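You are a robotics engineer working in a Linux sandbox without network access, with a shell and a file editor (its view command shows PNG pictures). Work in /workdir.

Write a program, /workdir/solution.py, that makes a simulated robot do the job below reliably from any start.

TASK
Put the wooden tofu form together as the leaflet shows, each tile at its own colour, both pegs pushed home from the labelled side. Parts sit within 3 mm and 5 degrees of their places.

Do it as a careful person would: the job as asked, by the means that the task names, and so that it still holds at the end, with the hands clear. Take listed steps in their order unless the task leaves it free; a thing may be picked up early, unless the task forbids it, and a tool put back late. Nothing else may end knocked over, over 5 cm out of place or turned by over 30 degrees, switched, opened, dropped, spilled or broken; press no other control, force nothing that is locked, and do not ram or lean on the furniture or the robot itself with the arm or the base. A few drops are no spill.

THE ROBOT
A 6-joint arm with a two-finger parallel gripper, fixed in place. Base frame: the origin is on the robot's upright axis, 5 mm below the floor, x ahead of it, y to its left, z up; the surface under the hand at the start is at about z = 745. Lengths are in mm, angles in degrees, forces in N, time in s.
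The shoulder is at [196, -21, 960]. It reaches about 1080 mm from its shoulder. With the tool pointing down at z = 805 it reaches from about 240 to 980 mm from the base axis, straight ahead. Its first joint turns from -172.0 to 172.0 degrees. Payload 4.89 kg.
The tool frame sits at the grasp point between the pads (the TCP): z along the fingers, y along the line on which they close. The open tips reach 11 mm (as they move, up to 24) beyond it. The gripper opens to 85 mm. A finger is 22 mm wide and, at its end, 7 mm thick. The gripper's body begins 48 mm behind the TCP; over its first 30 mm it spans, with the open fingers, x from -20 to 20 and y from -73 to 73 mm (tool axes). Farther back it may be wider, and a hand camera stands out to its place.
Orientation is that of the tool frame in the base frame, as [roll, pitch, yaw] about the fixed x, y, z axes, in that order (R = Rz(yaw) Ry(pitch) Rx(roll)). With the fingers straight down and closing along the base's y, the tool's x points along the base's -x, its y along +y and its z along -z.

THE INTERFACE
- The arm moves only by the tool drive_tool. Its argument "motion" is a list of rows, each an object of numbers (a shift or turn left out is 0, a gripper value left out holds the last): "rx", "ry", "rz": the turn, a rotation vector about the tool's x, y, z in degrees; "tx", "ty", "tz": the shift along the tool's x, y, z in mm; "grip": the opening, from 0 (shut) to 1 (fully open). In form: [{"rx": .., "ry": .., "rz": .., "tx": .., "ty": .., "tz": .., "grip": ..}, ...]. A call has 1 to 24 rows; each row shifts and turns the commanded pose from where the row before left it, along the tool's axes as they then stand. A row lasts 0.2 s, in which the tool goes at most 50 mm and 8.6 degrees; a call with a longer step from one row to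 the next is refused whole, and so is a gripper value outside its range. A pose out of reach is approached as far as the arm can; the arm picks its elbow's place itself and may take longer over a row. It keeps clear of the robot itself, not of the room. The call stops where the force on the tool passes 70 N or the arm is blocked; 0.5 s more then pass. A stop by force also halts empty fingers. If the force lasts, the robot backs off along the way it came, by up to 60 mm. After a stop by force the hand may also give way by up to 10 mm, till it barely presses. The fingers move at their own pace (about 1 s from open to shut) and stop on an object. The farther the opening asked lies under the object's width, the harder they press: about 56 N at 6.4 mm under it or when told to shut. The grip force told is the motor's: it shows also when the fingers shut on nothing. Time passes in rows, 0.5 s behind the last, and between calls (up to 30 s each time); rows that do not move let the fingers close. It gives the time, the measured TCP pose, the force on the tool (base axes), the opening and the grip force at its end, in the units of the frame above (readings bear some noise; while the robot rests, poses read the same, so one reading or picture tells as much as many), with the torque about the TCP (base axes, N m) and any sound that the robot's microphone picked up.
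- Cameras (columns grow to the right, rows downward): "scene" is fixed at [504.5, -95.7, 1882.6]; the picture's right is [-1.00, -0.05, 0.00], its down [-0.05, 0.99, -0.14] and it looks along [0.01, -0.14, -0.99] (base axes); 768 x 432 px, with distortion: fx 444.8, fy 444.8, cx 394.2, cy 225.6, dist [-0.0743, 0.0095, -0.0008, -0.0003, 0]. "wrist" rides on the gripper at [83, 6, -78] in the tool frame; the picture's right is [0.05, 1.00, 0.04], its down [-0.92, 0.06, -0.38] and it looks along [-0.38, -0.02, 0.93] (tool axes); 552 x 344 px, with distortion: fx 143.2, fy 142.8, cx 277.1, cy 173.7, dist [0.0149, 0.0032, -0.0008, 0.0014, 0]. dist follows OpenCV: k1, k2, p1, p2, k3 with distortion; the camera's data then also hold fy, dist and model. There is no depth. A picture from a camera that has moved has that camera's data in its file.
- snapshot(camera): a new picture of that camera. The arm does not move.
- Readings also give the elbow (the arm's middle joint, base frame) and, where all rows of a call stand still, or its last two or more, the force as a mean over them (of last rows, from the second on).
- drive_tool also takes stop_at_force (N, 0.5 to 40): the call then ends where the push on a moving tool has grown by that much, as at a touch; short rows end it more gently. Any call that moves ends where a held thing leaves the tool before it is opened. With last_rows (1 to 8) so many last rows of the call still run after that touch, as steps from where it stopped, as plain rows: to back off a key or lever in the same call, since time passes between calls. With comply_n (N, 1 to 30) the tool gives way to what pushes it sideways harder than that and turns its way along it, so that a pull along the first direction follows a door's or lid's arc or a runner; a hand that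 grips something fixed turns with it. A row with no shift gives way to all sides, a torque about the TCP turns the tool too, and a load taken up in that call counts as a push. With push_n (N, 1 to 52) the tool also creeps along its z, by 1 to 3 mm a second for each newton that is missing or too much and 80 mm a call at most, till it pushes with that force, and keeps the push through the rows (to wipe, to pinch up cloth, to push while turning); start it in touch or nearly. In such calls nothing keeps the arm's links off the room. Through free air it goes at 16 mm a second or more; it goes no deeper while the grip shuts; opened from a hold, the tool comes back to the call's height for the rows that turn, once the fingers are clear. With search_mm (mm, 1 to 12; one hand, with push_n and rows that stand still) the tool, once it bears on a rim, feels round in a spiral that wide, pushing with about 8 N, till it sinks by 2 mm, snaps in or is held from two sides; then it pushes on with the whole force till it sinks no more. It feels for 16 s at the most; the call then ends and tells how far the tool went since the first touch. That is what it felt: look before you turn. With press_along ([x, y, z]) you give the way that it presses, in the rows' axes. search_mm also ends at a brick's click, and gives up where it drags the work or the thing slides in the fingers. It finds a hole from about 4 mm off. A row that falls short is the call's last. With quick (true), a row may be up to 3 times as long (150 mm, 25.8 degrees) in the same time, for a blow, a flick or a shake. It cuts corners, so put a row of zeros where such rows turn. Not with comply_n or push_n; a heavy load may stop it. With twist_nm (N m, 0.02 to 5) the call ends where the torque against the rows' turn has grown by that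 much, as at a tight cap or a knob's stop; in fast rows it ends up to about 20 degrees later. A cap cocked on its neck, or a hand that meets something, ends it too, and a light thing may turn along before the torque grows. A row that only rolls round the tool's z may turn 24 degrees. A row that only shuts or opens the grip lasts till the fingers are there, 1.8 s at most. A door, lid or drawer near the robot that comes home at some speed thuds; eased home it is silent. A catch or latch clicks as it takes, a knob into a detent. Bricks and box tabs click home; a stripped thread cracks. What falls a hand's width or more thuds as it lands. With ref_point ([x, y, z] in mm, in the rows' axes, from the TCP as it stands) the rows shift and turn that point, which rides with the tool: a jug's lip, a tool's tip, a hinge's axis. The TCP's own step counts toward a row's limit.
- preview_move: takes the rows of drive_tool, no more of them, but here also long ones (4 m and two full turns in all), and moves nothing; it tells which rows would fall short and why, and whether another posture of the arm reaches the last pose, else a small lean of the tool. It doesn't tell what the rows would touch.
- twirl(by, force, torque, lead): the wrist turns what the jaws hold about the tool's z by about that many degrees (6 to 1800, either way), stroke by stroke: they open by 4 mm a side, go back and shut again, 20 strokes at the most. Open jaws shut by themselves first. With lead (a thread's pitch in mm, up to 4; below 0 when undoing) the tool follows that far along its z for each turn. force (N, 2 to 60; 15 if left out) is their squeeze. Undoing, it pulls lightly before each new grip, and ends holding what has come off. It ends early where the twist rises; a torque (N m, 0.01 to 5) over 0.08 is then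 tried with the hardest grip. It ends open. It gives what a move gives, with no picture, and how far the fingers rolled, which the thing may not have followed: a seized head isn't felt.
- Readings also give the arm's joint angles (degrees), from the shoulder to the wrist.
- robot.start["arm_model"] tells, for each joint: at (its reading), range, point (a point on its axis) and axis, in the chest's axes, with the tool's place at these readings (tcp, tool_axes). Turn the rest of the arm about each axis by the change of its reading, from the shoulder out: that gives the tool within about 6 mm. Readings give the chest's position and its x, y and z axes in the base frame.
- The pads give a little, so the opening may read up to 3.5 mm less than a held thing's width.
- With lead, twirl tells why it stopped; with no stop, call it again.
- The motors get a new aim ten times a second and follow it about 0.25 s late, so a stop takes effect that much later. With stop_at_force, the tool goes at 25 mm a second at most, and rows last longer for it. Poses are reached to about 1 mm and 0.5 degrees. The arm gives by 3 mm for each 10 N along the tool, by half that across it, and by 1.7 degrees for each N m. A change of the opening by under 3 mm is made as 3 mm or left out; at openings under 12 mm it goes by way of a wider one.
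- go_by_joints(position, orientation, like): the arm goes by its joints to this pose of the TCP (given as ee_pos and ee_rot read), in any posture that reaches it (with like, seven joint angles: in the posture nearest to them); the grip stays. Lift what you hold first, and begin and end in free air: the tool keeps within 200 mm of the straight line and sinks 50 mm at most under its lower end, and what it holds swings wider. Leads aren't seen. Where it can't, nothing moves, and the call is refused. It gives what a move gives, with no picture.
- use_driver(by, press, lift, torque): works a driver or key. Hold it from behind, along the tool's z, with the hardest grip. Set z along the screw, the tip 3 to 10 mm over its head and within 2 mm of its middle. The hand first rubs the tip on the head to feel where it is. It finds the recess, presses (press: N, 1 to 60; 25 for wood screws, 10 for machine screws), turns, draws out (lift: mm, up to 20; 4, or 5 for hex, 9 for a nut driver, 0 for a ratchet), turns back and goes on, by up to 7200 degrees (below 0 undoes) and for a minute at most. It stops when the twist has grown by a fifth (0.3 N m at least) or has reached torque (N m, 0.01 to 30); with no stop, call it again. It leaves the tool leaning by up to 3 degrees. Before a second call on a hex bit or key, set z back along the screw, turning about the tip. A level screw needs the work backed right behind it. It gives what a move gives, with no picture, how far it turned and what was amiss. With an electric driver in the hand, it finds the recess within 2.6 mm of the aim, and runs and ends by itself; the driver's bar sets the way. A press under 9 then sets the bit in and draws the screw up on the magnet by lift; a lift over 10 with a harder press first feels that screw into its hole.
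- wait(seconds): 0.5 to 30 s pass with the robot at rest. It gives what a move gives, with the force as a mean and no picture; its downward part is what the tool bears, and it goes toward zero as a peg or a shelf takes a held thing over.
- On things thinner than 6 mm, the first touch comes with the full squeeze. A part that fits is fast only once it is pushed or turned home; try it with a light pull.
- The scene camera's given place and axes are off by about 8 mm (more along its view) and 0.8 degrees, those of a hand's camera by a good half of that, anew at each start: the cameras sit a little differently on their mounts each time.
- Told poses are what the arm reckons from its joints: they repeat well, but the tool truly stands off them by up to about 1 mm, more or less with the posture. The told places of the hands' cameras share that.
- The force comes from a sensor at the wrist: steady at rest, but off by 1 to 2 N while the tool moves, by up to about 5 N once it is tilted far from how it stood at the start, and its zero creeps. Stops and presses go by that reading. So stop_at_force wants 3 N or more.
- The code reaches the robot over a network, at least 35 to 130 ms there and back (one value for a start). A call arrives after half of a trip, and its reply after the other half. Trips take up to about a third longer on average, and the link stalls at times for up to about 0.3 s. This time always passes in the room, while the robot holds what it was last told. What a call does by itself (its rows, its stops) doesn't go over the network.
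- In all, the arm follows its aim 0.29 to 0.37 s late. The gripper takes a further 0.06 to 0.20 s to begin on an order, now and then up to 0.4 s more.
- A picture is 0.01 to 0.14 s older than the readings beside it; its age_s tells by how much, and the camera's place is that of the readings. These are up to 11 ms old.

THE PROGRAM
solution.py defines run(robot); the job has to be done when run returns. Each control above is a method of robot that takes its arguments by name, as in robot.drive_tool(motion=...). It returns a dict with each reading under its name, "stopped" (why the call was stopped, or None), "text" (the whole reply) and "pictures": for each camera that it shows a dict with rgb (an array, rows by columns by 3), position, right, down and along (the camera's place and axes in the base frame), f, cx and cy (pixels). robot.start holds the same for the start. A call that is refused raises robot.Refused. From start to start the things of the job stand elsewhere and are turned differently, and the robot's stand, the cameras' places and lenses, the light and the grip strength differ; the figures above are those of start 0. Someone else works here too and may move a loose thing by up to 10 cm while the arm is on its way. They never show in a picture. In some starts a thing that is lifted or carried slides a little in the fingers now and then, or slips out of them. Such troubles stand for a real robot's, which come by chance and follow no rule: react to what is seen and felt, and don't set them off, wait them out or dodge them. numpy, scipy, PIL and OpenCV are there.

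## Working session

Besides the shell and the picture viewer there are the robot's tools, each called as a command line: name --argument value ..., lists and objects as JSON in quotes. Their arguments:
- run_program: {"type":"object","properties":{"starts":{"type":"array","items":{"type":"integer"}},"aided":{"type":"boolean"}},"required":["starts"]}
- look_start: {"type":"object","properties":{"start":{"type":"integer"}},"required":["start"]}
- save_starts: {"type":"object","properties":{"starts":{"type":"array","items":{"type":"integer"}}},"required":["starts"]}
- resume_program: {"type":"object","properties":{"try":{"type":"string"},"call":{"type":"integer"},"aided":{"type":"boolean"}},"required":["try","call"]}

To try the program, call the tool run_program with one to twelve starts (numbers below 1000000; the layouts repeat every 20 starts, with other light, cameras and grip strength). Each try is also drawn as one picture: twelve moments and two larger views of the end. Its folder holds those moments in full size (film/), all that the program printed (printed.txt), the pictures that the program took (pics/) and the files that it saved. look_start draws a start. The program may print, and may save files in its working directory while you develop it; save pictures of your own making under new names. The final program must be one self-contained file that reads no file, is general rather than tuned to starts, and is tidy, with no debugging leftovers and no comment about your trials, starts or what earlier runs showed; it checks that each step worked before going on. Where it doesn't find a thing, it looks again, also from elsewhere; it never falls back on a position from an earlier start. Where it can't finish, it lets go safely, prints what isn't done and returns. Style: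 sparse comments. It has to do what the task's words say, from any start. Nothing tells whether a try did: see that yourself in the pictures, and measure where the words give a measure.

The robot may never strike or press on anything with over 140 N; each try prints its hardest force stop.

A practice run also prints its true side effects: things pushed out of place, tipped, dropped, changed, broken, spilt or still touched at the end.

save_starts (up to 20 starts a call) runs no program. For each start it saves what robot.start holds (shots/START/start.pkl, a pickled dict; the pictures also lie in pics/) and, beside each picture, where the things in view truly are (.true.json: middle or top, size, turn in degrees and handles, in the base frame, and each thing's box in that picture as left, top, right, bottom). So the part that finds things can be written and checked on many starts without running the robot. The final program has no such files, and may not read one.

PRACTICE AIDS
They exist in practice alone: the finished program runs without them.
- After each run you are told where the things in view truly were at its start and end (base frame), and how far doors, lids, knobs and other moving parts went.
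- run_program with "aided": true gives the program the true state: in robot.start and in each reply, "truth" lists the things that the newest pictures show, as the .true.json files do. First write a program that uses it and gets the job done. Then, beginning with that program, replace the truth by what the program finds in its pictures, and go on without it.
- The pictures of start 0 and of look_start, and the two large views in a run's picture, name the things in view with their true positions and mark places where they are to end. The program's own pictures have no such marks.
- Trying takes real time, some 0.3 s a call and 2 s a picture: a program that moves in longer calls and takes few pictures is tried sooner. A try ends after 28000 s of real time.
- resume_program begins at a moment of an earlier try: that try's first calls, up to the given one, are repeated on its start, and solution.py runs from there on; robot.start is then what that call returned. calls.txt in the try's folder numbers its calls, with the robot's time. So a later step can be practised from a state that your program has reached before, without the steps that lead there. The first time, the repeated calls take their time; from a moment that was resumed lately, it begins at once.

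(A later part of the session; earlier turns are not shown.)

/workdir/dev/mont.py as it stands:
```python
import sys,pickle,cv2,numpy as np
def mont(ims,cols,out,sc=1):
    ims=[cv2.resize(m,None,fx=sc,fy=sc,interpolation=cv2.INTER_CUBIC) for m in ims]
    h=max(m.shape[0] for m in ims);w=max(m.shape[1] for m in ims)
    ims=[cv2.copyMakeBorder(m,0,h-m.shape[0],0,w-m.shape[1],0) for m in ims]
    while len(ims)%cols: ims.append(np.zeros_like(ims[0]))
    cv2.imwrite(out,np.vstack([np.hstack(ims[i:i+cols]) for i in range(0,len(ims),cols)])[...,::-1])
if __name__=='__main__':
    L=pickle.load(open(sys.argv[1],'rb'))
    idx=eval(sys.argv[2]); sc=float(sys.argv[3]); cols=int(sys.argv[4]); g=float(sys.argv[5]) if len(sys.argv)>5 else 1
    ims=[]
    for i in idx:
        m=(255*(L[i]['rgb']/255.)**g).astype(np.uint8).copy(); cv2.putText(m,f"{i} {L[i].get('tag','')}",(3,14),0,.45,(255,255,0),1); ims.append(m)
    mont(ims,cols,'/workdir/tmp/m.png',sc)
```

```bash
cd /workdir && cat src/g_job.py
```

```text
# ---------------------------------------------------------------- assembly


class BaseMoved(Setback):
    pass


class Slot:
    """A part's place in the base's frame.

    On its way down the part may catch on rims, at these heights over its place. A part with two ends,
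    span apart, goes in with one of them lower by lean, so that they find their way one at a time.
    """

    def __init__(self, name, shape, place, rims=(), span=0, lean=0, yaw=0, colour=None):
        self.name, self.span, self.lean = name, span * shape.scale, lean
        self.seat = self.aim = shift(np.multiply(place, shape.scale)) @ turn(Z * yaw)
        self.part = Body(shape, self.seat, colour)
        self.rims = np.multiply(rims, shape.scale)
        self.turns = [turn(Z * a) for a in range(0, 360, PERIOD[shape.kind])]
        self.filled = False


def make_slots(shapes, colours):
    """The places in the leaflet's order."""
    scale = shapes["base"].scale
    slots = [Slot("mould side", shapes["side"], (0, y, 20), [6], 210, 7) for y in (30, -30)]
    for i in (0, 2, 1):
        slot = Slot(colours[i] + " tile", shapes["tile"], (CELLS[i], 0, 20), [44], colour=colours[i])
        # Tiles are let go at the ribs' height. The hand is too wide to go down beside a post,
        # so the outer ones are laid on the inner rib and then slid off it.
        slot.aim = shift([np.sign(CELLS[i]) * (117 * scale - 71), 0, 26 * scale])
        slots.append(slot)
    slots += [Slot("cross board", shapes["cross"], (RIBS[i], 0, 26), [44, 22], 60, 5, yaw=90) for i in (1, 2, 0, 3)]
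    slots += [Slot("press block", shapes["block"], (x, 0, 32), [38]) for x in CELLS]
    slots += [Slot("press bar", shapes["bar"], (0, 0, 90), [40], 256, 8)]
    return slots + [Slot("locking peg", shapes["peg"], (x, 2, 106.6)) for x in POSTS]


def spiral(n):
    return turn(Z * 137.5 * n)[:3, 0] * 0.36 * np.sqrt(n)


class Assembler(Handler):

    def off_seat(self, slot, part):
        """A part's shift and turn away from its place."""
        return min((unscrew(inv(self.base.T @ slot.seat) @ part.T @ T) for T in slot.turns), key=norm)

    def seated(self, slot, part, leeway=1.0):
        off = self.off_seat(slot, part) / leeway
        return part.score > 0.5 and norm(off[:3]) < 2.7 and norm(off[3:]) < 3.8

    def in_hole(self, slot, part):
        off = self.off_seat(slot, part)
        return part.kind == "peg" and part.score > 0.5 and -37 * self.scale < off[1] < 4 and norm(off[[0, 2]]) < 5

    def hand_over(self, place, yaw):
        """The tool pointing down at a place in the base's frame, turned by yaw or by half a turn more."""
        hands = [shift(place) @ turn(Z * a) @ DOWN for a in (yaw, yaw + 180)]
        return min(hands, key=lambda T: abs(self.arm.posture(self.base.T @ T)[2]))

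    def ways_in(self, slot, part):
        return [(grasp.cost, grasp, self.base.T @ slot.aim @ T) for grasp in grasps(part) for T in slot.turns]

    def ease(self, slot, part):
        """Parts that lie on the form are taken first, then those that are best seen and reached."""
        choice = self.choose(part, self.ways_in(slot, part))
        return 100 * self.on_form(part) + 5 * part.score - (choice.cost if choice else 30)

    def sight(self):
        """Measures the held part and the base in one picture."""
        view = self.arm.picture()
        self.refit_held(view)
        if not self.refit_base([view]):
            raise BaseMoved("the base is no longer where it was")

    def holding_at(self, T):
        """The tool pose that has the held part at a pose in the base's frame."""
        return self.base.T @ T @ inv(self.held.T)

    def short_of(self, goal, point):
        """How far a point of the held part is from its place, in the base's axes."""
        return apply(inv(self.base.T) @ self.arm.tool @ self.held.T, point) - apply(goal, point)

    def lower(self, slot, goal):
        """Lowers the held part into its place, feeling round for the opening wherever it catches."""
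        arm, rim = self.arm, slot.rims[-1]
        first = X * slot.span / 2 * np.sign(self.held.T[0, 0])

        def tool(height, offset=0):
            drop = np.clip(height - rim + 3, -slot.lean, slot.lean)
            lean = about(-first, turn(swing(first, 2 * first - Z * drop)))
            return self.holding_at(shift(Z * height + offset) @ goal @ lean)

        height = lowest = hover = slot.rims[0] + slot.lean + 5
        self.travel(tool(hover))
        self.sight()
        self.go(tool(hover + 3))
        misses = 0
        for attempt in range(27):
            if attempt % 3 == 0:
                self.sight()
            offset = spiral(misses)
            self.move(tool(height, offset), 4, stop_at_force=8)
            arm.align(tool(height, offset), apply(self.held.T, first if height > rim + slot.lean else -first))
            note("  aligned", self.short_of(goal, first), self.short_of(goal, -first), offset[:2])
            self.drive([tool(h, offset) for h in np.arange(height, rim - 6, -1.3)], stop_at_force=3.5)
            height = self.short_of(goal, -first)[2]
            note("  feel", attempt, self.short_of(goal, first), self.short_of(goal, -first), arm.force, arm.torque)
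            if height < rim - 2.7:
                near = self.holding_at(shift(Z * min(4, height)) @ goal)
                if not self.move(near, 3, stop_at_force=8) and slot.part.kind == "tile":
                    arm.align(near, self.held.T[:3, 3])
                self.move(self.holding_at(shift(Z * -2.5) @ goal), 1.3, stop_at_force=5)
                height = self.short_of(goal, 0 * first)[2]
                note("  seated", self.short_of(goal, first), self.short_of(goal, -first), arm.force, arm.torque)
                if height < 2.8 or max(height, lowest) < 9:
                    return True
            misses = 0 if height < lowest - 3 and attempt else misses + 1
            lowest = min(lowest, height)
            back = max(height + 2.5, hover if attempt % 9 == 8 else rim + 2.5)
            self.drive([tool(h, offset) for h in np.linspace(height, back, int((back - height) / 3) + 2)[1:]])
            height = back
        return False

    def push_peg(self, slot, goal):
        """Takes the height of the peg's tip by touching the post's top, and pushes it in till the base gives way."""
        arm, scale = self.arm, self.scale
        tip, entry, top = Y * 26 * scale, 38 * scale, 130 * scale - goal[2, 3]

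        def tool(short, height):
            return self.holding_at(shift([0, -short, height]) @ goal)

        def push(short, height, force):
            self.move(tool(short, height), 1.5, stop_at_force=force)
            note("  pushed", self.short_of(goal, tip), arm.force @ self.base.T[:3, :3], bool(arm.reply["stopped"]))
            self.sight()
            note("  peg at", self.short_of(goal, tip))
            return -self.short_of(goal, tip)[1]

        for _ in range(2):
            self.travel(tool(entry + 15, top))
            self.sight()
            self.go(tool(entry - 12, top + 13))
            if not self.move(tool(entry - 12, top - 7), 0.8, stop_at_force=3):
                continue
            note("  touch", self.short_of(goal, tip)[2] - top, arm.force @ self.base.T[:3, :3])
            self.held.T = shift(arm.tool[2, :3] * (top - self.short_of(goal, tip)[2])) @ self.held.T
            self.drive([tool(entry - 12, top + 4), tool(entry + 4, top + 4)])
            for lift in (0.2, 0.7, -0.3, 1.2, -0.8):
                self.move(tool(entry + 4, lift), 4, stop_at_force=6)
                self.sight()
                arm.align(tool(entry + 3, lift), apply(self.held.T, tip), self.base.T[:3, 1])
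                note("  aligned", self.short_of(goal, tip))
                before, short = np.inf, push(entry - 10, lift, 4)
                if short < entry - 3:
                    while 1 < short < before - 5:
                        before, short = short, push(max(short - 9, -0.5), 0.2, 9)
                    if short < entry - 4.5:
                        return True
            self.move(tool(entry + 8, 0), 4)
        return False

    def squeeze_peg(self, slot, out):
        """Presses a peg home with one finger behind the post, so that the loose base isn't pushed away."""
        arm, scale = self.arm, self.scale
        post = [slot.seat[0, 3], 8 * scale, 0]
        hand = about(post, turn(X * 2)) @ self.hand_over(post, 0)

        def astride(span, gap, tips):
            return self.base.T @ shift([0, -span / 2, tips]) @ hand @ shift(-Z * tip_reach(gap))

        span = 34 * scale + out
        # First low, till the peg's tip meets the finger behind the hole; then with that finger above the hole.
        for end, tips in ((56 * scale, 110 * scale), (34 * scale, 116.3 * scale + 1.4)):
            if end > 50 * scale and span < end + 2:
                continue
            self.go(astride(span, span + 9, tips), span + 9)
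            stalls = 0
            while stalls < 2:
                before = arm.gap
                gap = max(before - 4.5 - 3 * stalls, end - 6)
                span = max(min(span, before - 3.5), end)
                self.drive([astride(span, max(span, before - 3.5), tips)] * 3, gap=gap)
                stalls = stalls + 1 if arm.gap > before - 1 else 0
                note("  squeeze", gap, arm.gap, end, arm.reply["finger_force"], arm.force @ self.base.T[:3, :3])
            span = arm.gap
            arm.grip(span + 9)

    def level_peg(self, slot, end):
        """Presses a peg's head (end -1) or tip (end 1) flat with the shut fingers."""
        top = 124.2 if end < 0 else 115.2
        T = self.base.T @ self.hand_over([slot.seat[0, 3], end * (8 * self.scale + 14), top * self.scale + tip_reach(0)], 90)
        self.go(shift(Z * 6) @ T, 0)
        self.move(shift(-Z * 7) @ T, 0.8, stop_at_force=14)
        note("  levelled", end, self.arm.tool[2, 3] - T[2, 3], self.arm.force)

    def slide_tile(self, slot, x):
        """Pushes a tile that lies on a rib, with its middle at x, into its cell with the shut fingers."""
        way = np.sign(slot.seat[0, 3] - x)
        hand = self.hand_over([-way * (24.25 * self.scale + 7.5), 0, 33.5 * self.scale + tip_reach(0)], 90)

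        def behind(x, lead):
            return self.base.T @ shift(X * (x - way * lead)) @ hand

        self.go(behind(x, 5), 0)
        self.move(behind(slot.seat[0, 3], -2), 1.5, stop_at_force=4)
        note("  slid", unscrew(inv(behind(slot.seat[0, 3], 0)) @ self.arm.tool)[:3])
        self.move(shift(self.base.T[:3, 0] * -3 * way) @ self.arm.aim)

    def locate(self, slot, count):
        """Looks how the part at a slot lies."""
        for _ in range(2):
            views = self.look_round(apply(self.base.T, slot.seat[:3, 3] * [0.6, 0, 1]), count)
            slot.filled = True
            try:
                if self.refit_base(views):
                    break
                self.find_base_again()
            finally:
                slot.filled = False
        faults = {"peg": [shift(-Y * out) for out in range(5, 36, 6)],
                  "tile": [shift([-2 * s, 0, 3]) @ turn(Y * 7 * s) for s in (-1, 1)]}.get(slot.part.kind, [shift(Z * 5)])
        others, fits = self.bodies(), []
        for fault in [np.eye(4)] + faults:
            part = fit(slot.part.at(self.base.T @ slot.seat @ fault), views, [3] * 6, others, fine=(4, 3, 2, 2))
            fits.append((part.score + agreement(part, views, others) + 0.1 * (not fits), part))
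        note("  merits", np.array([f[0] for f in fits]))
        return max(fits, key=lambda f: f[0])[1]

    def confirm(self, slot):
        """Checks that a part sits in its place; tiles and pegs are helped along till they do."""
        for attempt in range(6):
            part = self.locate(slot, 4 if attempt else 2)
            off = self.off_seat(slot, part)
            note("  inspect", part.score, off, part)
            if self.seated(slot, part, 0.65 if part.kind == "peg" and attempt < 2 else 1):
                slot.filled = True
                return
            if self.in_hole(slot, part) and off[1] < -1.2 - 0.15 * abs(off[3]):
                self.squeeze_peg(slot, -off[1])
            elif self.in_hole(slot, part):
                self.level_peg(slot, 1 if off[3] > 2 else -1)
            elif part.score > 0.6 and part.kind == "tile" and 3.5 < abs(off[4]) < 14 and off[4] * slot.seat[0, 3] >= 0:
                self.slide_tile(slot, slot.seat[0, 3] - np.sign(off[4]) * max(abs(off[0]), 1))
            elif attempt:
                break
        self.lost = part.centre
        if part.score > 0.45:
            self.loose.append(part)
        raise Setback("it doesn't sit in its place")

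    def insert(self, slot, goal):
        put = self.push_peg if slot.part.kind == "peg" else self.lower
        for tries_left in (2, 1, 0):
            try:
                went_in = put(slot, goal)
                break
            except Setback as why:
                note("  insert:", why)
                if not (self.held and tries_left):
                    raise
                if isinstance(why, BaseMoved):
                    self.find_base_again()
        if not went_in:
            raise Setback("it doesn't go in")
        out = -self.short_of(goal, 0 * Y)[1]
        self.let_go()
        if slot.part.kind == "peg":
            self.squeeze_peg(slot, max(out, 0))
        elif slot.part.kind == "tile" and slot.seat[0, 3]:
            self.slide_tile(slot, slot.aim[0, 3])

    def work_on(self, slot):
        """Puts a part into the slot or, if none lies ready for that, brings one nearer to being so."""
        note(slot.name)
        if self.held:
            self.put_down()
        part, views = self.find_part(slot.part, lambda b: self.ease(slot, b))
        if self.seated(slot, part) or self.in_hole(slot, part):
            self.loose.remove(part)
            return self.confirm(slot)
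        direct = self.choose(part, self.ways_in(slot, part))
        if not direct or direct.cost > 9:
            detour = self.choose(part, self.ways_to_turn(part))
            if detour and (not direct or detour.cost < direct.cost - 5):
                note("  detour", detour.cost, detour.gap, unscrew(detour.grasp.T), [angle((T @ detour.grasp.T)[:3, 2], -Z).round() for T in (part.T, detour.goal)], detour.goal[2, :3], detour.goal[:3, 3])
                self.pick(part, views, detour)
                return self.put_down(detour.goal)
        if not direct:
            raise Setback("there is no room to take it")
        note("  plan", direct.cost, direct.gap, direct.grasp.T[:3, 3], angle(direct.grasp.T[:3, 2], -Z))
        goal = inv(self.base.T) @ direct.goal
        self.pick(part, views, direct)
        if part.kind == "tile" and not self.pattern_up():
            return self.put_down()
        self.insert(slot, goal)
        self.confirm(slot)

    def survey(self):
        views = self.find_base()
        shown = label_colours(self.base, views)
        order = max(itertools.permutations(range(3)), key=lambda p: shown[range(3), p].sum())
        self.slots = make_slots(self.shapes, [TILE_COLOURS[i] for i in order])
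        plan = Plan(views, self.base.centre, 750)
        self.ground = Ground(plan, self.table, self.scale)
        self.take_stock(plan)
        note("stock", *[f"{b.kind[:2]}{b.score * 100:.0f}" for b in self.loose])

    def assemble(self):
        self.survey()
        for slot in self.slots:
            tries = 0
            while tries < 14 and not slot.filled:
                tries += 1
                try:
                    self.work_on(slot)
                except (Setback, self.arm.robot.Refused) as why:
                    print(f"{slot.name}: {why}")
                    tries += 6 * isinstance(why, Missing)
            if not slot.filled:
                return
        self.confirm(self.slots[-2])

    def withdraw(self):
        """Puts down whatever is still held, and takes the hand clear."""
        if self.held:
            try:
                self.put_down()
            except Setback:
                self.move(shift(Z * (self.table - self.arm.aim[2, 3])) @ self.arm.aim, 4, stop_at_force=4)
                self.let_go()
        self.move(self.raised(self.arm.aim), 25)


def run(robot):
    job = Assembler(robot)
    for step in (job.assemble, job.withdraw):
        try:
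            step()
        except (Setback, robot.Refused) as why:
            print(f"Stopped: {why}")
    left = [slot.name for slot in job.slots if not slot.filled] if job.slots else ["all parts"]
    print("Not in place: " + ", ".join(left) if left else "The tofu form is put together.")
```

run_program --starts '[2,3,5,7,10,12,13,17,18,19]' --aided true

```text
start 2: the program ran to its end; ended at 1248 s after 693 calls; force stops 0; side effects: none; picture: runs/016_start2/film.png
truly, at the start (base frame, mm): mould base middle [714.0, -309.0, 805.0], turned -139.0 degrees; mould side middle [973.0, -70.0, 771.0], turned 52.0 degrees; mould side middle [907.0, -31.0, 771.0], turned 48.0 degrees; green pattern tile middle [274.0, -546.0, 749.0], turned 99.0 degrees; press block middle [368.0, -362.0, 767.0], turned 31.0 degrees; yellow pattern tile middle [469.0, -347.0, 756.0], turned -120.0 degrees; press block middle [445.0, -503.0, 775.0], turned -81.0 degrees; red pattern tile middle [392.0, -446.0, 760.0], turned -133.0 degrees; press block middle [389.0, -577.0, 775.0], turned 124.0 degrees; cross board middle [579.0, -519.0, 768.0], turned -134.0 degrees; cross board middle [544.0, -487.0, 768.0], turned 47.0 degrees; cross board middle [478.0, -627.0, 768.0], turned 47.0 degrees; cross board middle [444.0, -594.0, 768.0], turned 47.0 degrees; press bar middle [905.0, 24.0, 753.0], turned 48.0 degrees; locking peg middle [907.0, 158.0, 754.0], turned 114.0 degrees; locking peg middle [786.0, -2.0, 754.0], turned 45.0 degrees
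truly, at the end (base frame, mm): mould base middle [717.0, -312.0, 805.0], turned -140.0 degrees; mould side middle [696.0, -288.0, 784.0], turned -140.0 degrees; mould side middle [737.0, -336.0, 784.0], turned 40.0 degrees; press block middle [765.0, -271.0, 800.0], turned -50.0 degrees; press block middle [717.0, -312.0, 801.0], turned -140.0 degrees; press block middle [669.0, -352.0, 801.0], turned 40.0 degrees; cross board middle [644.0, -373.0, 787.0], turned 130.0 degrees; cross board middle [692.0, -332.0, 787.0], turned -50.0 degrees; cross board middle [741.0, -291.0, 787.0], turned -50.0 degrees; cross board middle [789.0, -251.0, 787.0], turned -50.0 degrees; press bar middle [717.0, -311.0, 839.0], turned 40.0 degrees; locking peg middle [615.0, -400.0, 858.0], turned -140.0 degrees; locking peg middle [821.0, -226.0, 858.0], turned -140.0 degrees; mould bar board middle [903.0, -14.0, 747.0], turned -128.0 degrees; mould leaflet middle [940.0, -532.0, 869.0], turned -148.0 degrees
press block: it is no longer where it was
The tofu form is put together.
filled 15 real 1123 cpu 50

start 3: the program ran to its end; ended at 1719 s after 876 calls; force stops 0; side effects: none; picture: runs/016_start3/film.png
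truly, at the start (base frame, mm): mould base middle [676.0, -311.0, 802.0], turned -140.0 degrees; mould side middle [853.0, -41.0, 770.0], turned 44.0 degrees; mould side middle [819.0, -6.0, 770.0], turned 44.0 degrees; green pattern tile middle [253.0, -490.0, 744.0], turned 106.0 degrees; press block middle [474.0, -313.0, 766.0], turned -121.0 degrees; yellow pattern tile middle [412.0, -277.0, 744.0], turned 49.0 degrees; press block middle [424.0, -515.0, 774.0], turned 121.0 degrees; red pattern tile middle [321.0, -407.0, 744.0], turned -45.0 degrees; press block middle [375.0, -564.0, 774.0], turned -38.0 degrees; cross board middle [544.0, -522.0, 768.0], turned 32.0 degrees; cross board middle [504.0, -506.0, 768.0], turned 45.0 degrees; cross board middle [438.0, -632.0, 768.0], turned 45.0 degrees; cross board middle [429.0, -600.0, 768.0], turned 36.0 degrees; press bar middle [814.0, 73.0, 754.0], turned -150.0 degrees; locking peg middle [765.0, 139.0, 755.0], turned 33.0 degrees; locking peg middle [604.0, -93.0, 747.0], turned 152.0 degrees
truly, at the end (base frame, mm): mould base middle [683.0, -317.0, 802.0], turned -140.0 degrees; mould side middle [664.0, -295.0, 782.0], turned 40.0 degrees; mould side middle [701.0, -340.0, 782.0], turned 40.0 degrees; press block middle [728.0, -280.0, 797.0], turned 130.0 degrees; press block middle [683.0, -317.0, 797.0], turned 40.0 degrees; press block middle [638.0, -355.0, 797.0], turned -140.0 degrees; cross board middle [705.0, -299.0, 785.0], turned -50.0 degrees; cross board middle [660.0, -336.0, 785.0], turned -50.0 degrees; cross board middle [750.0, -261.0, 785.0], turned 130.0 degrees; cross board middle [616.0, -373.0, 785.0], turned -50.0 degrees; press bar middle [683.0, -317.0, 833.0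], turned -140.0 degrees; locking peg middle [779.0, -239.0, 850.0], turned -140.0 degrees; locking peg middle [589.0, -398.0, 850.0], turned -140.0 degrees; mould leaflet middle [873.0, -517.0, 871.0], turned -135.0 degrees; mould bar board middle [796.0, 18.0, 748.0], turned -136.0 degrees; mould tile board middle [422.0, -519.0, 748.0], turned -135.0 degrees
mould side: it slipped out of the fingers
green tile: it slipped out of the fingers
green tile: the fingers met something beside it
green tile: the fingers met something beside it
green tile: the fingers met something beside it
green tile: the fingers met something beside it
green tile: the fingers didn't close on it
The tofu form is put together.
filled 15 real 1531 cpu 182

start 5: the program ran to its end; ended at 1231 s after 696 calls; force stops 0; side effects: none; picture: runs/016_start5/film.png
truly, at the start (base frame, mm): mould base middle [630.0, -126.0, 815.0], turned -12.0 degrees; mould side middle [803.0, 153.0, 781.0], turned -121.0 degrees; mould side middle [770.0, 166.0, 781.0], turned 59.0 degrees; green pattern tile middle [218.0, -345.0, 753.0], turned 56.0 degrees; press block middle [347.0, -547.0, 777.0], turned 164.0 degrees; yellow pattern tile middle [328.0, -157.0, 753.0], turned 76.0 degrees; press block middle [377.0, -356.0, 785.0], turned 172.0 degrees; red pattern tile middle [275.0, -250.0, 753.0], turned -43.0 degrees; press block middle [343.0, -423.0, 785.0], turned -21.0 degrees; cross board middle [520.0, -344.0, 778.0], turned 60.0 degrees; cross board middle [480.0, -321.0, 778.0], turned 61.0 degrees; cross board middle [448.0, -470.0, 778.0], turned 60.0 degrees; cross board middle [408.0, -447.0, 778.0], turned 60.0 degrees; press bar middle [699.0, 198.0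, 764.0], turned 60.0 degrees; locking peg middle [727.0, 346.0, 765.0], turned -179.0 degrees; locking peg middle [576.0, 228.0, 757.0], turned 136.0 degrees
truly, at the end (base frame, mm): mould base middle [631.0, -119.0, 815.0], turned -12.0 degrees; mould side middle [637.0, -88.0, 794.0], turned -12.0 degrees; mould side middle [625.0, -149.0, 794.0], turned 168.0 degrees; press block middle [570.0, -106.0, 810.0], turned -12.0 degrees; press block middle [692.0, -131.0, 810.0], turned -12.0 degrees; press block middle [631.0, -118.0, 810.0], turned 168.0 degrees; cross board middle [601.0, -113.0, 797.0], turned -102.0 degrees; cross board middle [662.0, -125.0, 797.0], turned -102.0 degrees; cross board middle [540.0, -100.0, 797.0], turned -102.0 degrees; cross board middle [722.0, -138.0, 797.0], turned -102.0 degrees; press bar middle [631.0, -118.0, 848.0], turned 168.0 degrees; locking peg middle [502.0, -90.0, 867.0], turned -12.0 degrees; locking peg middle [761.0, -144.0, 867.0], turned -12.0 degrees; mould leaflet middle [900.0, -296.0, 880.0], turned -132.0 degrees; mould tile board middle [399.0, -358.0, 758.0], turned -120.0 degrees
The tofu form is put together.
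filled 15 real 1075 cpu 46

start 7: the program ran to its end; ended at 1201 s after 997 calls; force stops 0; side effects: none; picture: runs/016_start7/film.png
truly, at the start (base frame, mm): mould base middle [487.0, -411.0, 807.0], turned 130.0 degrees; mould side middle [751.0, -275.0, 773.0], turned 35.0 degrees; mould side middle [720.0, -231.0, 773.0], turned 35.0 degrees; green pattern tile middle [28.0, -544.0, 749.0], turned -90.0 degrees; press block middle [467.0, -672.0, 768.0], turned -141.0 degrees; yellow pattern tile middle [109.0, -457.0, 744.0], turned 17.0 degrees; press block middle [186.0, -594.0, 777.0], turned 172.0 degrees; red pattern tile middle [140.0, -535.0, 761.0], turned -148.0 degrees; press block middle [82.0, -635.0, 777.0], turned 10.0 degrees; cross board middle [301.0, -655.0, 770.0], turned 32.0 degrees; cross board middle [276.0, -615.0, 770.0], turned -172.0 degrees; cross board middle [176.0, -733.0, 770.0], turned 32.0 degrees; cross board middle [176.0, -700.0, 770.0], turned 30.0 degrees; press bar middle [684.0, -179.0, 755.0], turned -158.0 degrees; locking peg middle [761.0, -37.0, 756.0], turned 37.0 degrees; locking peg middle [622.0, -138.0, 756.0], turned -71.0 degrees
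truly, at the end (base frame, mm): mould base middle [484.0, -413.0, 807.0], turned 131.0 degrees; mould side middle [460.0, -433.0, 785.0], turned -49.0 degrees; mould side middle [508.0, -392.0, 785.0], turned -49.0 degrees; press block middle [525.0, -460.0, 802.0], turned -139.0 degrees; press block middle [443.0, -365.0, 802.0], turned 131.0 degrees; press block middle [484.0, -412.0, 802.0], turned 41.0 degrees; cross board middle [463.0, -389.0, 789.0], turned -139.0 degrees; cross board middle [505.0, -437.0, 789.0], turned 41.0 degrees; cross board middle [546.0, -485.0, 789.0], turned 41.0 degrees; cross board middle [422.0, -340.0, 789.0], turned -139.0 degrees; press bar middle [484.0, -413.0, 841.0], turned 131.0 degrees; locking peg middle [395.0, -312.0, 860.0], turned 131.0 degrees; locking peg middle [571.0, -516.0, 860.0], turned 131.0 degrees; mould leaflet middle [641.0, -756.0, 871.0], turned -146.0 degrees; mould tile board middle [187.0, -608.0, 749.0], turned -148.0 degrees
The tofu form is put together.
filled 15 real 1153 cpu 55

start 10: the program ran to its end; ended at 1201 s after 651 calls; force stops 0; side effects: none; picture: runs/016_start10/film.png
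truly, at the start (base frame, mm): mould base middle [666.0, -329.0, 815.0], turned -134.0 degrees; mould side middle [931.0, -127.0, 780.0], turned 46.0 degrees; mould side middle [892.0, -63.0, 780.0], turned 44.0 degrees; green pattern tile middle [241.0, -486.0, 752.0], turned 6.0 degrees; press block middle [705.0, -476.0, 776.0], turned 98.0 degrees; yellow pattern tile middle [436.0, -295.0, 752.0], turned -82.0 degrees; press block middle [414.0, -524.0, 785.0], turned -168.0 degrees; red pattern tile middle [309.0, -416.0, 752.0], turned 60.0 degrees; press block middle [345.0, -616.0, 785.0], turned -32.0 degrees; cross board middle [546.0, -544.0, 777.0], turned 50.0 degrees; cross board middle [509.0, -514.0, 777.0], turned 50.0 degrees; cross board middle [425.0, -658.0, 777.0], turned 49.0 degrees; cross board middle [414.0, -629.0, 777.0], turned -129.0 degrees; press bar middle [840.0, -30.0, 762.0], turned 46.0 degrees; locking peg middle [767.0, 75.0, 755.0], turned 19.0 degrees; locking peg middle [683.0, -9.0, 755.0], turned -88.0 degrees
truly, at the end (base frame, mm): mould base middle [666.0, -329.0, 815.0], turned -134.0 degrees; mould side middle [689.0, -351.0, 793.0], turned 46.0 degrees; mould side middle [642.0, -306.0, 793.0], turned 46.0 degrees; press block middle [710.0, -282.0, 810.0], turned 46.0 degrees; press block middle [621.0, -375.0, 810.0], turned -44.0 degrees; press block middle [666.0, -329.0, 810.0], turned -134.0 degrees; cross board middle [643.0, -352.0, 796.0], turned -44.0 degrees; cross board middle [688.0, -306.0, 796.0], turned -44.0 degrees; cross board middle [599.0, -398.0, 796.0], turned -44.0 degrees; cross board middle [733.0, -259.0, 796.0], turned 136.0 degrees; press bar middle [666.0, -329.0, 850.0],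 turned 46.0 degrees; locking peg middle [762.0, -232.0, 869.0], turned -134.0 degrees; locking peg middle [572.0, -429.0, 869.0], turned -134.0 degrees; mould leaflet middle [872.0, -560.0, 878.0], turned -133.0 degrees; mould bar board middle [866.0, -63.0, 756.0], turned -134.0 degrees; mould tile board middle [421.0, -537.0, 756.0], turned -130.0 degrees
The tofu form is put together.
filled 15 real 1028 cpu 46

start 12: the program ran to its end; ended at 1279 s after 707 calls; force stops 0; side effects: none; picture: runs/016_start12/film.png
truly, at the start (base frame, mm): mould base middle [652.0, -271.0, 796.0], turned 134.0 degrees; mould side middle [949.0, -16.0, 764.0], turned 58.0 degrees; mould side middle [907.0, 10.0, 764.0], turned 58.0 degrees; green pattern tile middle [220.0, -459.0, 747.0], turned -130.0 degrees; press block middle [590.0, -508.0, 760.0], turned -22.0 degrees; yellow pattern tile middle [389.0, -269.0, 737.0], turned 13.0 degrees; press block middle [367.0, -460.0, 768.0], turned -134.0 degrees; red pattern tile middle [285.0, -354.0, 737.0], turned 129.0 degrees; press block middle [305.0, -521.0, 768.0], turned -169.0 degrees; cross board middle [498.0, -491.0, 761.0], turned 39.0 degrees; cross board middle [451.0, -455.0, 761.0], turned 45.0 degrees; cross board middle [389.0, -579.0, 761.0], turned 39.0 degrees; cross board middle [361.0, -544.0, 761.0], turned 39.0 degrees; press bar middle [880.0, 65.0, 747.0], turned -120.0 degrees; locking peg middle [870.0, 150.0, 748.0], turned 57.0 degrees; locking peg middle [787.0, 28.0, 748.0], turned -60.0 degrees
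truly, at the end (base frame, mm): mould base middle [645.0, -277.0, 796.0], turned 134.0 degrees; mould side middle [666.0, -256.0, 776.0], turned -46.0 degrees; mould side middle [623.0, -297.0, 776.0], turned -46.0 degrees; press block middle [687.0, -320.0, 792.0], turned 134.0 degrees; press block middle [603.0, -233.0, 792.0], turned 44.0 degrees; press block middle [645.0, -277.0, 792.0], turned 134.0 degrees; cross board middle [624.0, -255.0, 779.0], turned 44.0 degrees; cross board middle [666.0, -298.0, 779.0], turned 44.0 degrees; cross board middle [707.0, -341.0, 779.0], turned 44.0 degrees; cross board middle [583.0, -212.0, 779.0], turned 44.0 degrees; press bar middle [645.0, -278.0, 828.0], turned 134.0 degrees; locking peg middle [555.0, -186.0, 846.0], turned 134.0 degrees; locking peg middle [733.0, -369.0, 846.0], turned 134.0 degrees; mould leaflet middle [821.0, -570.0, 864.0], turned -149.0 degrees; mould bar board middle [878.0, 29.0, 741.0], turned -122.0 degrees
The tofu form is put together.
filled 15 real 1153 cpu 55

start 13: the program ran to its end; ended at 1264 s after 701 calls; force stops 0; side effects: none; picture: runs/016_start13/film.png
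truly, at the start (base frame, mm): mould base middle [647.0, -357.0, 801.0], turned -57.0 degrees; mould side middle [922.0, -118.0, 767.0], turned 42.0 degrees; mould side middle [875.0, -100.0, 767.0], turned 33.0 degrees; green pattern tile middle [198.0, -520.0, 739.0], turned -32.0 degrees; press block middle [451.0, -459.0, 771.0], turned 171.0 degrees; yellow pattern tile middle [380.0, -368.0, 744.0], turned -9.0 degrees; press block middle [397.0, -569.0, 771.0], turned 54.0 degrees; red pattern tile middle [311.0, -432.0, 748.0], turned 23.0 degrees; press block middle [353.0, -626.0, 771.0], turned 60.0 degrees; cross board middle [519.0, -546.0, 764.0], turned 61.0 degrees; cross board middle [478.0, -523.0, 764.0], turned 61.0 degrees; cross board middle [435.0, -680.0, 764.0], turned 73.0 degrees; cross board middle [404.0, -666.0, 764.0], turned 67.0 degrees; press bar middle [840.0, -43.0, 749.0], turned 34.0 degrees; locking peg middle [845.0, 55.0, 751.0], turned -30.0 degrees; locking peg middle [721.0, -59.0, 751.0], turned -116.0 degrees
truly, at the end (base frame, mm): mould base middle [651.0, -354.0, 801.0], turned -59.0 degrees; mould side middle [678.0, -338.0, 780.0], turned -59.0 degrees; mould side middle [624.0, -370.0, 780.0], turned -59.0 degrees; press block middle [619.0, -300.0, 797.0], turned 32.0 degrees; press block middle [650.0, -354.0, 797.0], turned -59.0 degrees; press block middle [684.0, -407.0, 797.0], turned -59.0 degrees; cross board middle [634.0, -327.0, 783.0], turned -149.0 degrees; cross board middle [667.0, -380.0, 783.0], turned -149.0 degrees; cross board middle [601.0, -274.0, 783.0], turned -149.0 degrees; cross board middle [700.0, -435.0, 783.0], turned -149.0 degrees; press bar middle [651.0, -353.0, 835.0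], turned -58.0 degrees; locking peg middle [583.0, -238.0, 854.0], turned -59.0 degrees; locking peg middle [722.0, -467.0, 854.0], turned -59.0 degrees; mould bar board middle [862.0, -52.0, 743.0], turned -138.0 degrees; mould leaflet middle [830.0, -619.0, 865.0], turned -131.0 degrees
locking peg: it slipped out of the fingers
The tofu form is put together.
filled 15 real 1167 cpu 50

start 17: the program ran to its end; ended at 1350 s after 731 calls; force stops 0; side effects: none; picture: runs/016_start17/film.png
truly, at the start (base frame, mm): mould base middle [544.0, -325.0, 802.0], turned -149.0 degrees; mould side middle [832.0, -116.0, 769.0], turned 44.0 degrees; mould side middle [797.0, -80.0, 769.0], turned 44.0 degrees; green pattern tile middle [84.0, -449.0, 742.0], turned -149.0 degrees; press block middle [443.0, -218.0, 765.0], turned 94.0 degrees; yellow pattern tile middle [284.0, -340.0, 750.0], turned 164.0 degrees; press block middle [291.0, -478.0, 773.0], turned 60.0 degrees; red pattern tile middle [230.0, -434.0, 758.0], turned -146.0 degrees; press block middle [183.0, -538.0, 773.0], turned -113.0 degrees; cross board middle [387.0, -544.0, 766.0], turned 34.0 degrees; cross board middle [362.0, -506.0, 766.0], turned 34.0 degrees; cross board middle [269.0, -622.0, 766.0], turned 34.0 degrees; cross board middle [244.0, -584.0, 766.0], turned 34.0 degrees; press bar middle [747.0, -31.0, 752.0], turned -130.0 degrees; locking peg middle [758.0, 74.0, 753.0], turned 171.0 degrees; locking peg middle [584.0, -66.0, 751.0], turned 34.0 degrees
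truly, at the end (base frame, mm): mould base middle [551.0, -331.0, 802.0], turned -148.0 degrees; mould side middle [567.0, -356.0, 781.0], turned 32.0 degrees; mould side middle [535.0, -304.0, 781.0], turned 32.0 degrees; press block middle [603.0, -298.0, 797.0], turned 32.0 degrees; press block middle [498.0, -362.0, 797.0], turned -58.0 degrees; press block middle [550.0, -330.0, 797.0], turned 122.0 degrees; cross board middle [577.0, -314.0, 784.0], turned -58.0 degrees; cross board middle [473.0, -378.0, 784.0], turned -58.0 degrees; cross board middle [525.0, -346.0, 784.0], turned -58.0 degrees; cross board middle [628.0, -283.0, 784.0], turned -58.0 degrees; press bar middle [550.0, -331.0, 835.0], turned -149.0 degrees; locking peg middle [661.0, -264.0, 852.0], turned -148.0 degrees; locking peg middle [442.0, -400.0, 853.0], turned -148.0 degrees; mould leaflet middle [756.0, -591.0, 869.0], turned -131.0 degrees; mould bar board middle [773.0, -55.0, 746.0], turned -136.0 degrees
press block: it slipped out of the fingers
The tofu form is put together.
filled 15 real 1261 cpu 48

start 18: the program ran to its end; ended at 1139 s after 637 calls; force stops 0; side effects: none; picture: runs/016_start18/film.png
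truly, at the start (base frame, mm): mould base middle [653.0, -23.0, 811.0], turned -26.0 degrees; mould side middle [850.0, 175.0, 777.0], turned 59.0 degrees; mould side middle [803.0, 203.0, 777.0], turned 59.0 degrees; green pattern tile middle [289.0, -382.0, 760.0], turned -137.0 degrees; press block middle [469.0, -74.0, 772.0], turned -145.0 degrees; yellow pattern tile middle [419.0, -199.0, 765.0], turned -28.0 degrees; press block middle [424.0, -305.0, 781.0], turned 131.0 degrees; red pattern tile middle [375.0, -248.0, 763.0], turned 59.0 degrees; press block middle [404.0, -393.0, 781.0], turned 142.0 degrees; cross board middle [572.0, -314.0, 773.0], turned 58.0 degrees; cross board middle [532.0, -305.0, 773.0], turned 65.0 degrees; cross board middle [507.0, -435.0, 773.0], turned 58.0 degrees; cross board middle [450.0, -416.0, 773.0], turned 58.0 degrees; press bar middle [747.0, 275.0, 758.0], turned 68.0 degrees; locking peg middle [673.0, 346.0, 751.0], turned 170.0 degrees; locking peg middle [679.0, 253.0, 759.0], turned -39.0 degrees
truly, at the end (base frame, mm): mould base middle [653.0, -19.0, 811.0], turned -28.0 degrees; mould side middle [638.0, -47.0, 790.0], turned -27.0 degrees; mould side middle [668.0, 10.0, 790.0], turned -28.0 degrees; press block middle [711.0, -48.0, 807.0], turned 152.0 degrees; press block middle [596.0, 11.0, 807.0], turned 62.0 degrees; press block middle [653.0, -18.0, 807.0], turned 62.0 degrees; cross board middle [682.0, -33.0, 793.0], turned -117.0 degrees; cross board middle [567.0, 26.0, 793.0], turned 63.0 degrees; cross board middle [625.0, -4.0, 793.0], turned -117.0 degrees; cross board middle [740.0, -63.0, 793.0], turned 62.0 degrees; press bar middle [654.0, -19.0, 846.0], turned -27.0 degrees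; locking peg middle [777.0, -81.0, 866.0], turned -28.0 degrees; locking peg middle [532.0, 47.0, 866.0], turned -28.0 degrees; mould bar board middle [771.0, 222.0, 752.0], turned -121.0 degrees; mould leaflet middle [910.0, -272.0, 874.0], turned -113.0 degrees; mould tile board middle [445.0, -324.0, 752.0], turned -122.0 degrees
The tofu form is put together.
filled 15 real 992 cpu 47

start 19: the program ran to its end; ended at 1259 s after 873 calls; force stops 0; side effects: none; picture: runs/016_start19/film.png
truly, at the start (base frame, mm): mould base middle [500.0, -267.0, 811.0], turned 143.0 degrees; mould side middle [815.0, -160.0, 778.0], turned 37.0 degrees; mould side middle [785.0, -119.0, 778.0], turned 37.0 degrees; green pattern tile middle [62.0, -461.0, 751.0], turned -95.0 degrees; press block middle [329.0, -425.0, 782.0], turned 94.0 degrees; yellow pattern tile middle [238.0, -292.0, 751.0], turned 84.0 degrees; press block middle [244.0, -461.0, 782.0], turned -92.0 degrees; red pattern tile middle [225.0, -387.0, 767.0], turned -15.0 degrees; press block middle [172.0, -507.0, 782.0], turned -107.0 degrees; cross board middle [381.0, -498.0, 775.0], turned 48.0 degrees; cross board middle [357.0, -472.0, 775.0], turned 35.0 degrees; cross board middle [267.0, -590.0, 775.0], turned 35.0 degrees; cross board middle [232.0, -562.0, 775.0], turned -121.0 degrees; press bar middle [771.0, -15.0, 761.0], turned 56.0 degrees; locking peg middle [737.0, 85.0, 754.0], turned -9.0 degrees; locking peg middle [542.0, -64.0, 754.0], turned -35.0 degrees
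truly, at the end (base frame, mm): mould base middle [500.0, -267.0, 811.0], turned 143.0 degrees; mould side middle [482.0, -291.0, 790.0], turned -37.0 degrees; mould side middle [519.0, -242.0, 790.0], turned -37.0 degrees; press block middle [452.0, -229.0, 806.0], turned 143.0 degrees; press block middle [501.0, -267.0, 806.0], turned -37.0 degrees; press block middle [549.0, -303.0, 806.0], turned -127.0 degrees; cross board middle [427.0, -211.0, 793.0], turned -127.0 degrees; cross board middle [573.0, -322.0, 793.0], turned 53.0 degrees; cross board middle [476.0, -248.0, 793.0], turned -127.0 degrees; cross board middle [525.0, -285.0, 793.0], turned 53.0 degrees; press bar middle [500.0, -267.0, 844.0], turned -37.0 degrees; locking peg middle [603.0, -346.0, 862.0], turned 143.0 degrees; locking peg middle [395.0, -190.0, 862.0], turned 143.0 degrees; mould leaflet middle [709.0, -588.0, 877.0], turned -130.0 degrees; mould tile board middle [270.0, -470.0, 755.0], turned -145.0 degrees; mould bar board middle [763.0, -91.0, 755.0], turned -143.0 degrees
The tofu form is put together.
filled 15 real 1172 cpu 58
```

```bash
cd /workdir && cp -r src tmp/src_016 && grep -n "green tile" -A200 runs/016_start3/notes.txt | cut -c1-220 | head -90
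```

```text
68:375s p51 green tile
69-382s p53   seen 0.97 [-0. -0. 1.] 11.18 -3.37 [vs truth [-1.25 0.77 2.68] y0.7 t11/0]
70-382s p53   plan 2.53 63.04 [ 0. 0. 22.66] 0.00
71-395s p54   pre-grasp 0.99 [vs truth [-0.89 0.29 0.99] y0.3 t0/0]
72-399s p54   at grasp [-0.12 -0.26 0.03 0. -0.1 -0.01]
73-401s p54   gap 47.30 47.04 64.20 [0.03 0.29 0.27]
74-405s p55   held 0.16 0.84 0.84 [-0.2 -0.13 -0. -0. 0.01]
75-405s p55   relief 4.32 4.32
76-409s p56   held 0.11 0.32 0.86 [-0.15 -0.07 6.9 0.01 0.05]
77-409s p56   relief 14.93 11.29
78-409s p56 SOUND heard: thud
79-413s p56 stopped: stopped in row 15: the held thing left the tool; the commanded pose is now the measured one
80-414s p56   insert: it slipped out of the fingers
81:414s p56 PRINT green tile: it slipped out of the fingers
82:414s p56 green tile
83-426s p60   base 0.91 0.89 [ 0.01 -0.25 0.09 0. ]
84-426s p60 stock False tile 0.96 [-0. 0. 1.] [vs truth [-0.71 0.33 2.13] y0.4 t8/10]
85-431s p62   seen 0.98 [-0. -0. 1.] 9.17 -0.14 [vs truth [-0.56 -0.02 1.14] y0.1 t9/10]
86-431s p62   detour 1.63 63.04 [ -4.32 0. 21.96 0. 165. 0. ] [(6.0), (15.0)] [0. 0. 1.] [ 539.36 -201.67 741.66]
87-449s p63   pre-grasp 0.97 [vs truth [-0.31 -0.56 1.2 ] y0.4 t10/10]
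88-452s p63   at grasp [ -3.6 -0.14 -11.99 0.08 -0.23 0.07]
89-452s p63   gap 62.90 47.04 0.10 [-0.5 0.5 0.6]
90:455s p63 PRINT green tile: the fingers met something beside it
91:455s p63 green tile
92-462s p65   seen 0.97 [-0. -0. 1.] 8.94 0.61 [vs truth [-0.51 -0.2 1.34] y0.1 t9/10]
93-462s p65   detour 4.56 63.04 [-22.51 0. 23.26 0. 172.5 0. ] [(1.0), (7.0)] [0. 0. 1.] [ 539.36 -201.67 739.49]
94-489s p66   pre-grasp 0.97 [vs truth [-0.45 -0.42 1.37] y0.0 t10/10]
95-492s p66   at grasp [ -1.86 -0.39 -13.46 0.14 -0.28 -0.1 ]
96-492s p66   gap 62.90 47.04 0.10 [ 0.3 1.1 -0.6]
97:495s p66 PRINT green tile: the fingers met something beside it
98:495s p66 green tile
99-502s p68   seen 0.97 [-0. -0. 1.] 8.78 0.69 [vs truth [-0.49 -0.39 1.33] y0.2 t9/10]
100-502s p68   detour 7.63 63.04 [ -4.32 0. 21.96 0. 165. 0. ] [(6.0), (15.0)] [0. 0. 1.] [ 539.36 -201.67 741.66]
101-542s p69   pre-grasp 0.97 [vs truth [-0.3 -0.66 1.27] y-0.0 t9/10]
102-545s p69   at grasp [ -3.42 0.19 -12.23 0.05 -0.07 -0.1 ]
103-545s p69   gap 62.90 47.04 0.00 [-0.7 1. 0.6]
104:548s p69 PRINT green tile: the fingers met something beside it
105:548s p69 green tile
106-555s p71   seen 0.96 [-0. -0. 1.] 9.11 0.37 [vs truth [-0.64 -0.27 1.28] y-0.1 t9/10]
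107-555s p71   detour 10.40 63.04 [-22.51 0. 23.26 0. 172.5 0. ] [(2.0), (7.0)] [0. 0. 1.] [ 539.36 -201.67 739.49]
108-595s p72   pre-grasp 0.97 [vs truth [-0.61 -0.47 1.46] y-0.1 t10/10]
109-598s p72   at grasp [ -1.55 -0.11 -13.64 -0.06 -0.28 -0.03]
110-598s p72   gap 62.90 47.04 0.10 [ 0.5 -0.3 0. ]
111:601s p72 PRINT green tile: the fingers met something beside it
112:601s p72 green tile
113-608s p74   seen 0.96 [-0. -0. 1.] 9.15 0.25 [vs truth [-0.55 -0.28 1.25] y-0.2 t9/10]
114-608s p74   detour 13.18 63.04 [ -7.98 -6.4 25. -3.78 162.68 28.68] [(20.0), (25.0)] [0. 0. 1.] [ 539.36 -201.67 747.62]
115-648s p75   pre-grasp 0.98 [vs truth [-0.32 -0.44 1.05] y-0.3 t10/10]
116-653s p75   at grasp [-0.01 -0.39 -0.4 0.13 0.06 -0.22]
117-655s p75   gap 0.00 47.04 56.90 [-0.27 -0.12 8.3 ]
118:660s p75 PRINT green tile: the fingers didn't close on it
119:660s p75 green tile
120-672s p79   base 0.87 0.88 [-0.3 0.53 -0.27 0.03]
121-672s p79 stock False tile 0.98 [ 0. -0. 1.] [vs truth [0.05 0.54 0.96] y-0.2 t0/0]
122-678s p81   seen 0.98 [-0. -0. 1.] 0.00 0.84 [vs truth [-0.25 0.6 1.94] y-0.1 t0/0]
123-678s p81   plan 2.96 63.04 [-7.76 0. 22.66] 0.00
124-689s p82   pre-grasp 0.98 [vs truth [-0.13 0.38 1.84] y0.0 t0/0]
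125-693s p82   at grasp [-0.28 -0.37 0.28 -0.2 0.1 -0.07]
126-695s p82   gap 47.30 47.04 63.50 [-0.35 0.41 0.7 ]
127-698s p83   held 0.16 0.80 0.80 [-0.28 -0.07 0. 0. 0. ]
128-698s p83   relief 17.94 17.94
129-702s p84   held 0.16 0.77 0.77 [-0.06 -0.11 0. 0. 0.09]
130-702s p84   base 0.96 0.90 [ 0.18 0.22 -0.05 -0. ]
131-708s p85   held 0.16 0.79 0.79 [ 0.19 0.05 0. -0. 0.02]
132-708s p85   base 0.98 0.87 [-0.07 -0.16 0.53 0.03]
133-716s p85   aligned [ 1.48 0.44 47.72] [ 1.48 0.44 47.72] [0. 0.]
134-719s p85   feel 0 [ 1.2 0.28 37.33] [ 1.2 0.28 37.33] [0.4 0.9 0. ] [-0.14 0.08 0.02]
135-727s p85   seated [-0.11 -0.38 0.68] [-0.11 -0.38 0.68] [-0.2 0.5 0.4] [-0.09 -0.02 -0.01]
136-745s p85   slid [0.56 1.69 0.34]
137-755s p87   base 0.91 0.90 [ 0.03 -0.27 -0.26 -0.03]
138-755s p87   merits [2.07 1.93 1.96]
139-755s p87   inspect 0.97 [-0.7 0.63 -1.05 0.31 0.72 0.15] [vs truth [-0.09 -0.04 -0.44] y-0.3 t1/0]
140-755s p87 red tile
141-761s p89   seen 0.99 [-0. -0. 1.] 0.00 0.24 [vs truth [0.02 0.9 1.34] y-0.4 t0/0]
142-761s p89   plan 2.03 63.04 [ 0. 0. 22.66] 0.00
143-777s p90   pre-grasp 1.00 [vs truth [0.14 0.49 0.95] y-0.2 t0/0]
144-781s p90   at grasp [-0.4 0.6 -0.31 0.1 0.1 -0.02]
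145-783s p90   gap 47.30 47.04 64.60 [-0.08 0.81 1.59]
146-787s p91   held 0.16 0.92 0.92 [ 0.02 -0.12 0. -0. -0.08]
147-787s p91   relief 20.70 20.70
148-791s p92   held 0.16 0.84 0.84 [ 0.08 -0.03 0. -0. -0.01]
149-791s p92   base 0.95 0.86 [-0.14 0.04 0.1 0.02]
150-797s p93   held 0.16 0.85 0.85 [ 0.07 -0. -0. -0. -0.01]
151-797s p93   base 0.99 0.89 [ 0.21 0.23 0.01 -0.01]
152-805s p93   aligned [-0.67 -0.47 47.73] [-0.67 -0.47 47.73] [0. 0.]
153-808s p93   feel 0 [-0.7 -0.19 37.73] [-0.7 -0.19 37.73] [-0.1 0.6 -0.7] [-0.1 -0.01 0.01]
154-815s p93   seated [-0.04 0.31 -0.07] [-0.04 0.31 -0.07] [-0.2 0.2 0.6] [-0.04 -0.01 0.01]
155-834s p93   slid [ 0.35 -1.58 0.14]
156-843s p95   base 0.89 0.90 [-0.14 -0.27 -0.07 -0.02]
157-843s p95   merits [2.06 1.92 1.85]
```

View /workdir/runs/016_start3/film.png

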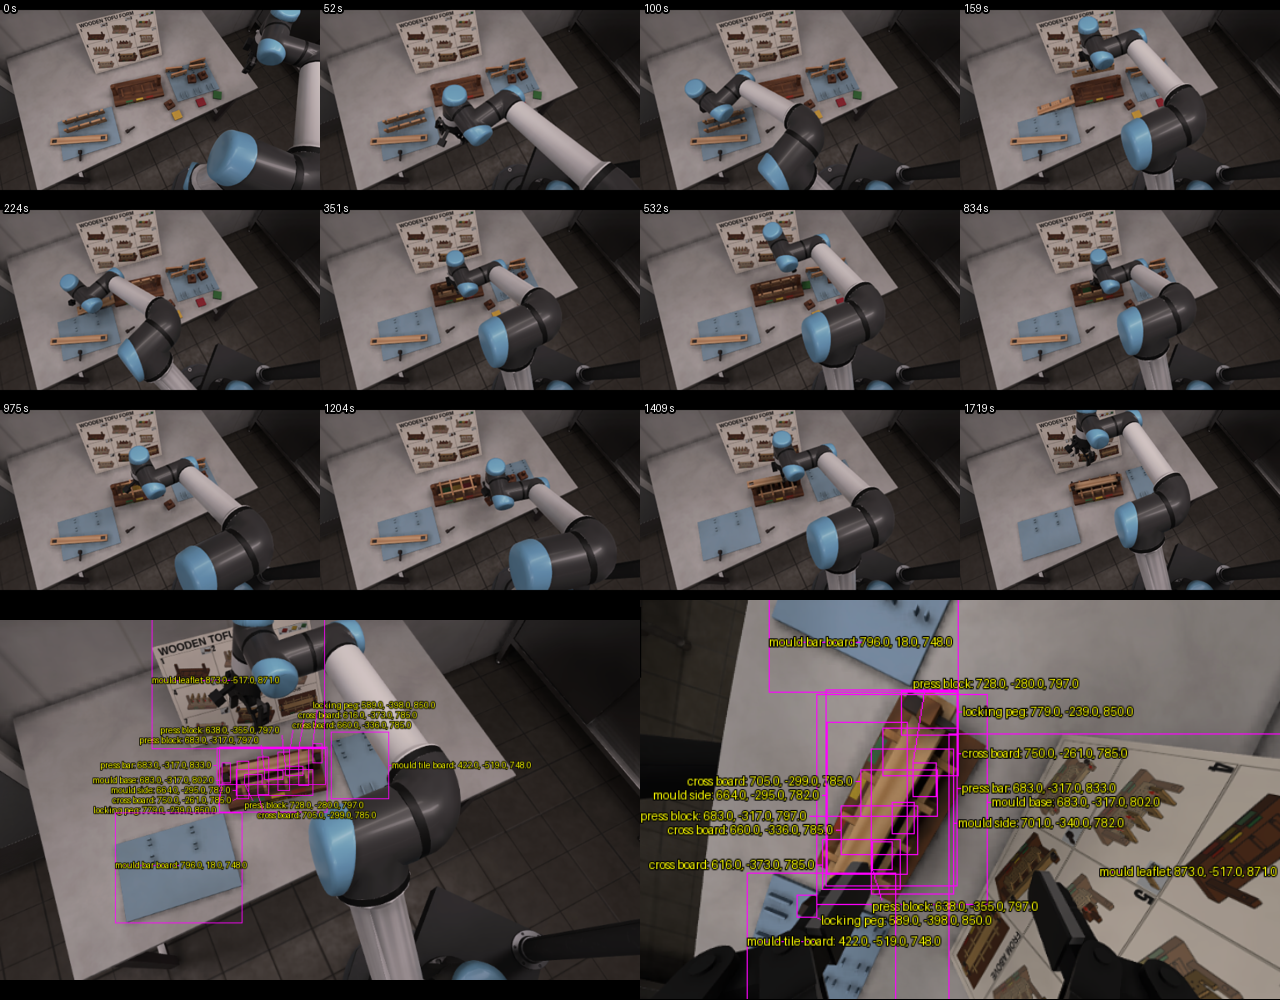

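```bash
cd /workdir && RAW=1 SC=1.3 C=2 python3 dev/ld.py 016_start3 61 62 63 75 && sed -n 1,68p runs/016_start3/notes.txt | cut -c1-200
```

```text
Traceback (most recent call last):
  File "/workdir/dev/ld.py", line 32, in <module>
    V=load(sys.argv[1]);sc=int(os.environ.get('SC',2))
                           ~~~^^^^^^^^^^^^^^^^^^^^^^^^
ValueError: invalid literal for int() with base 10: '1.3'
```

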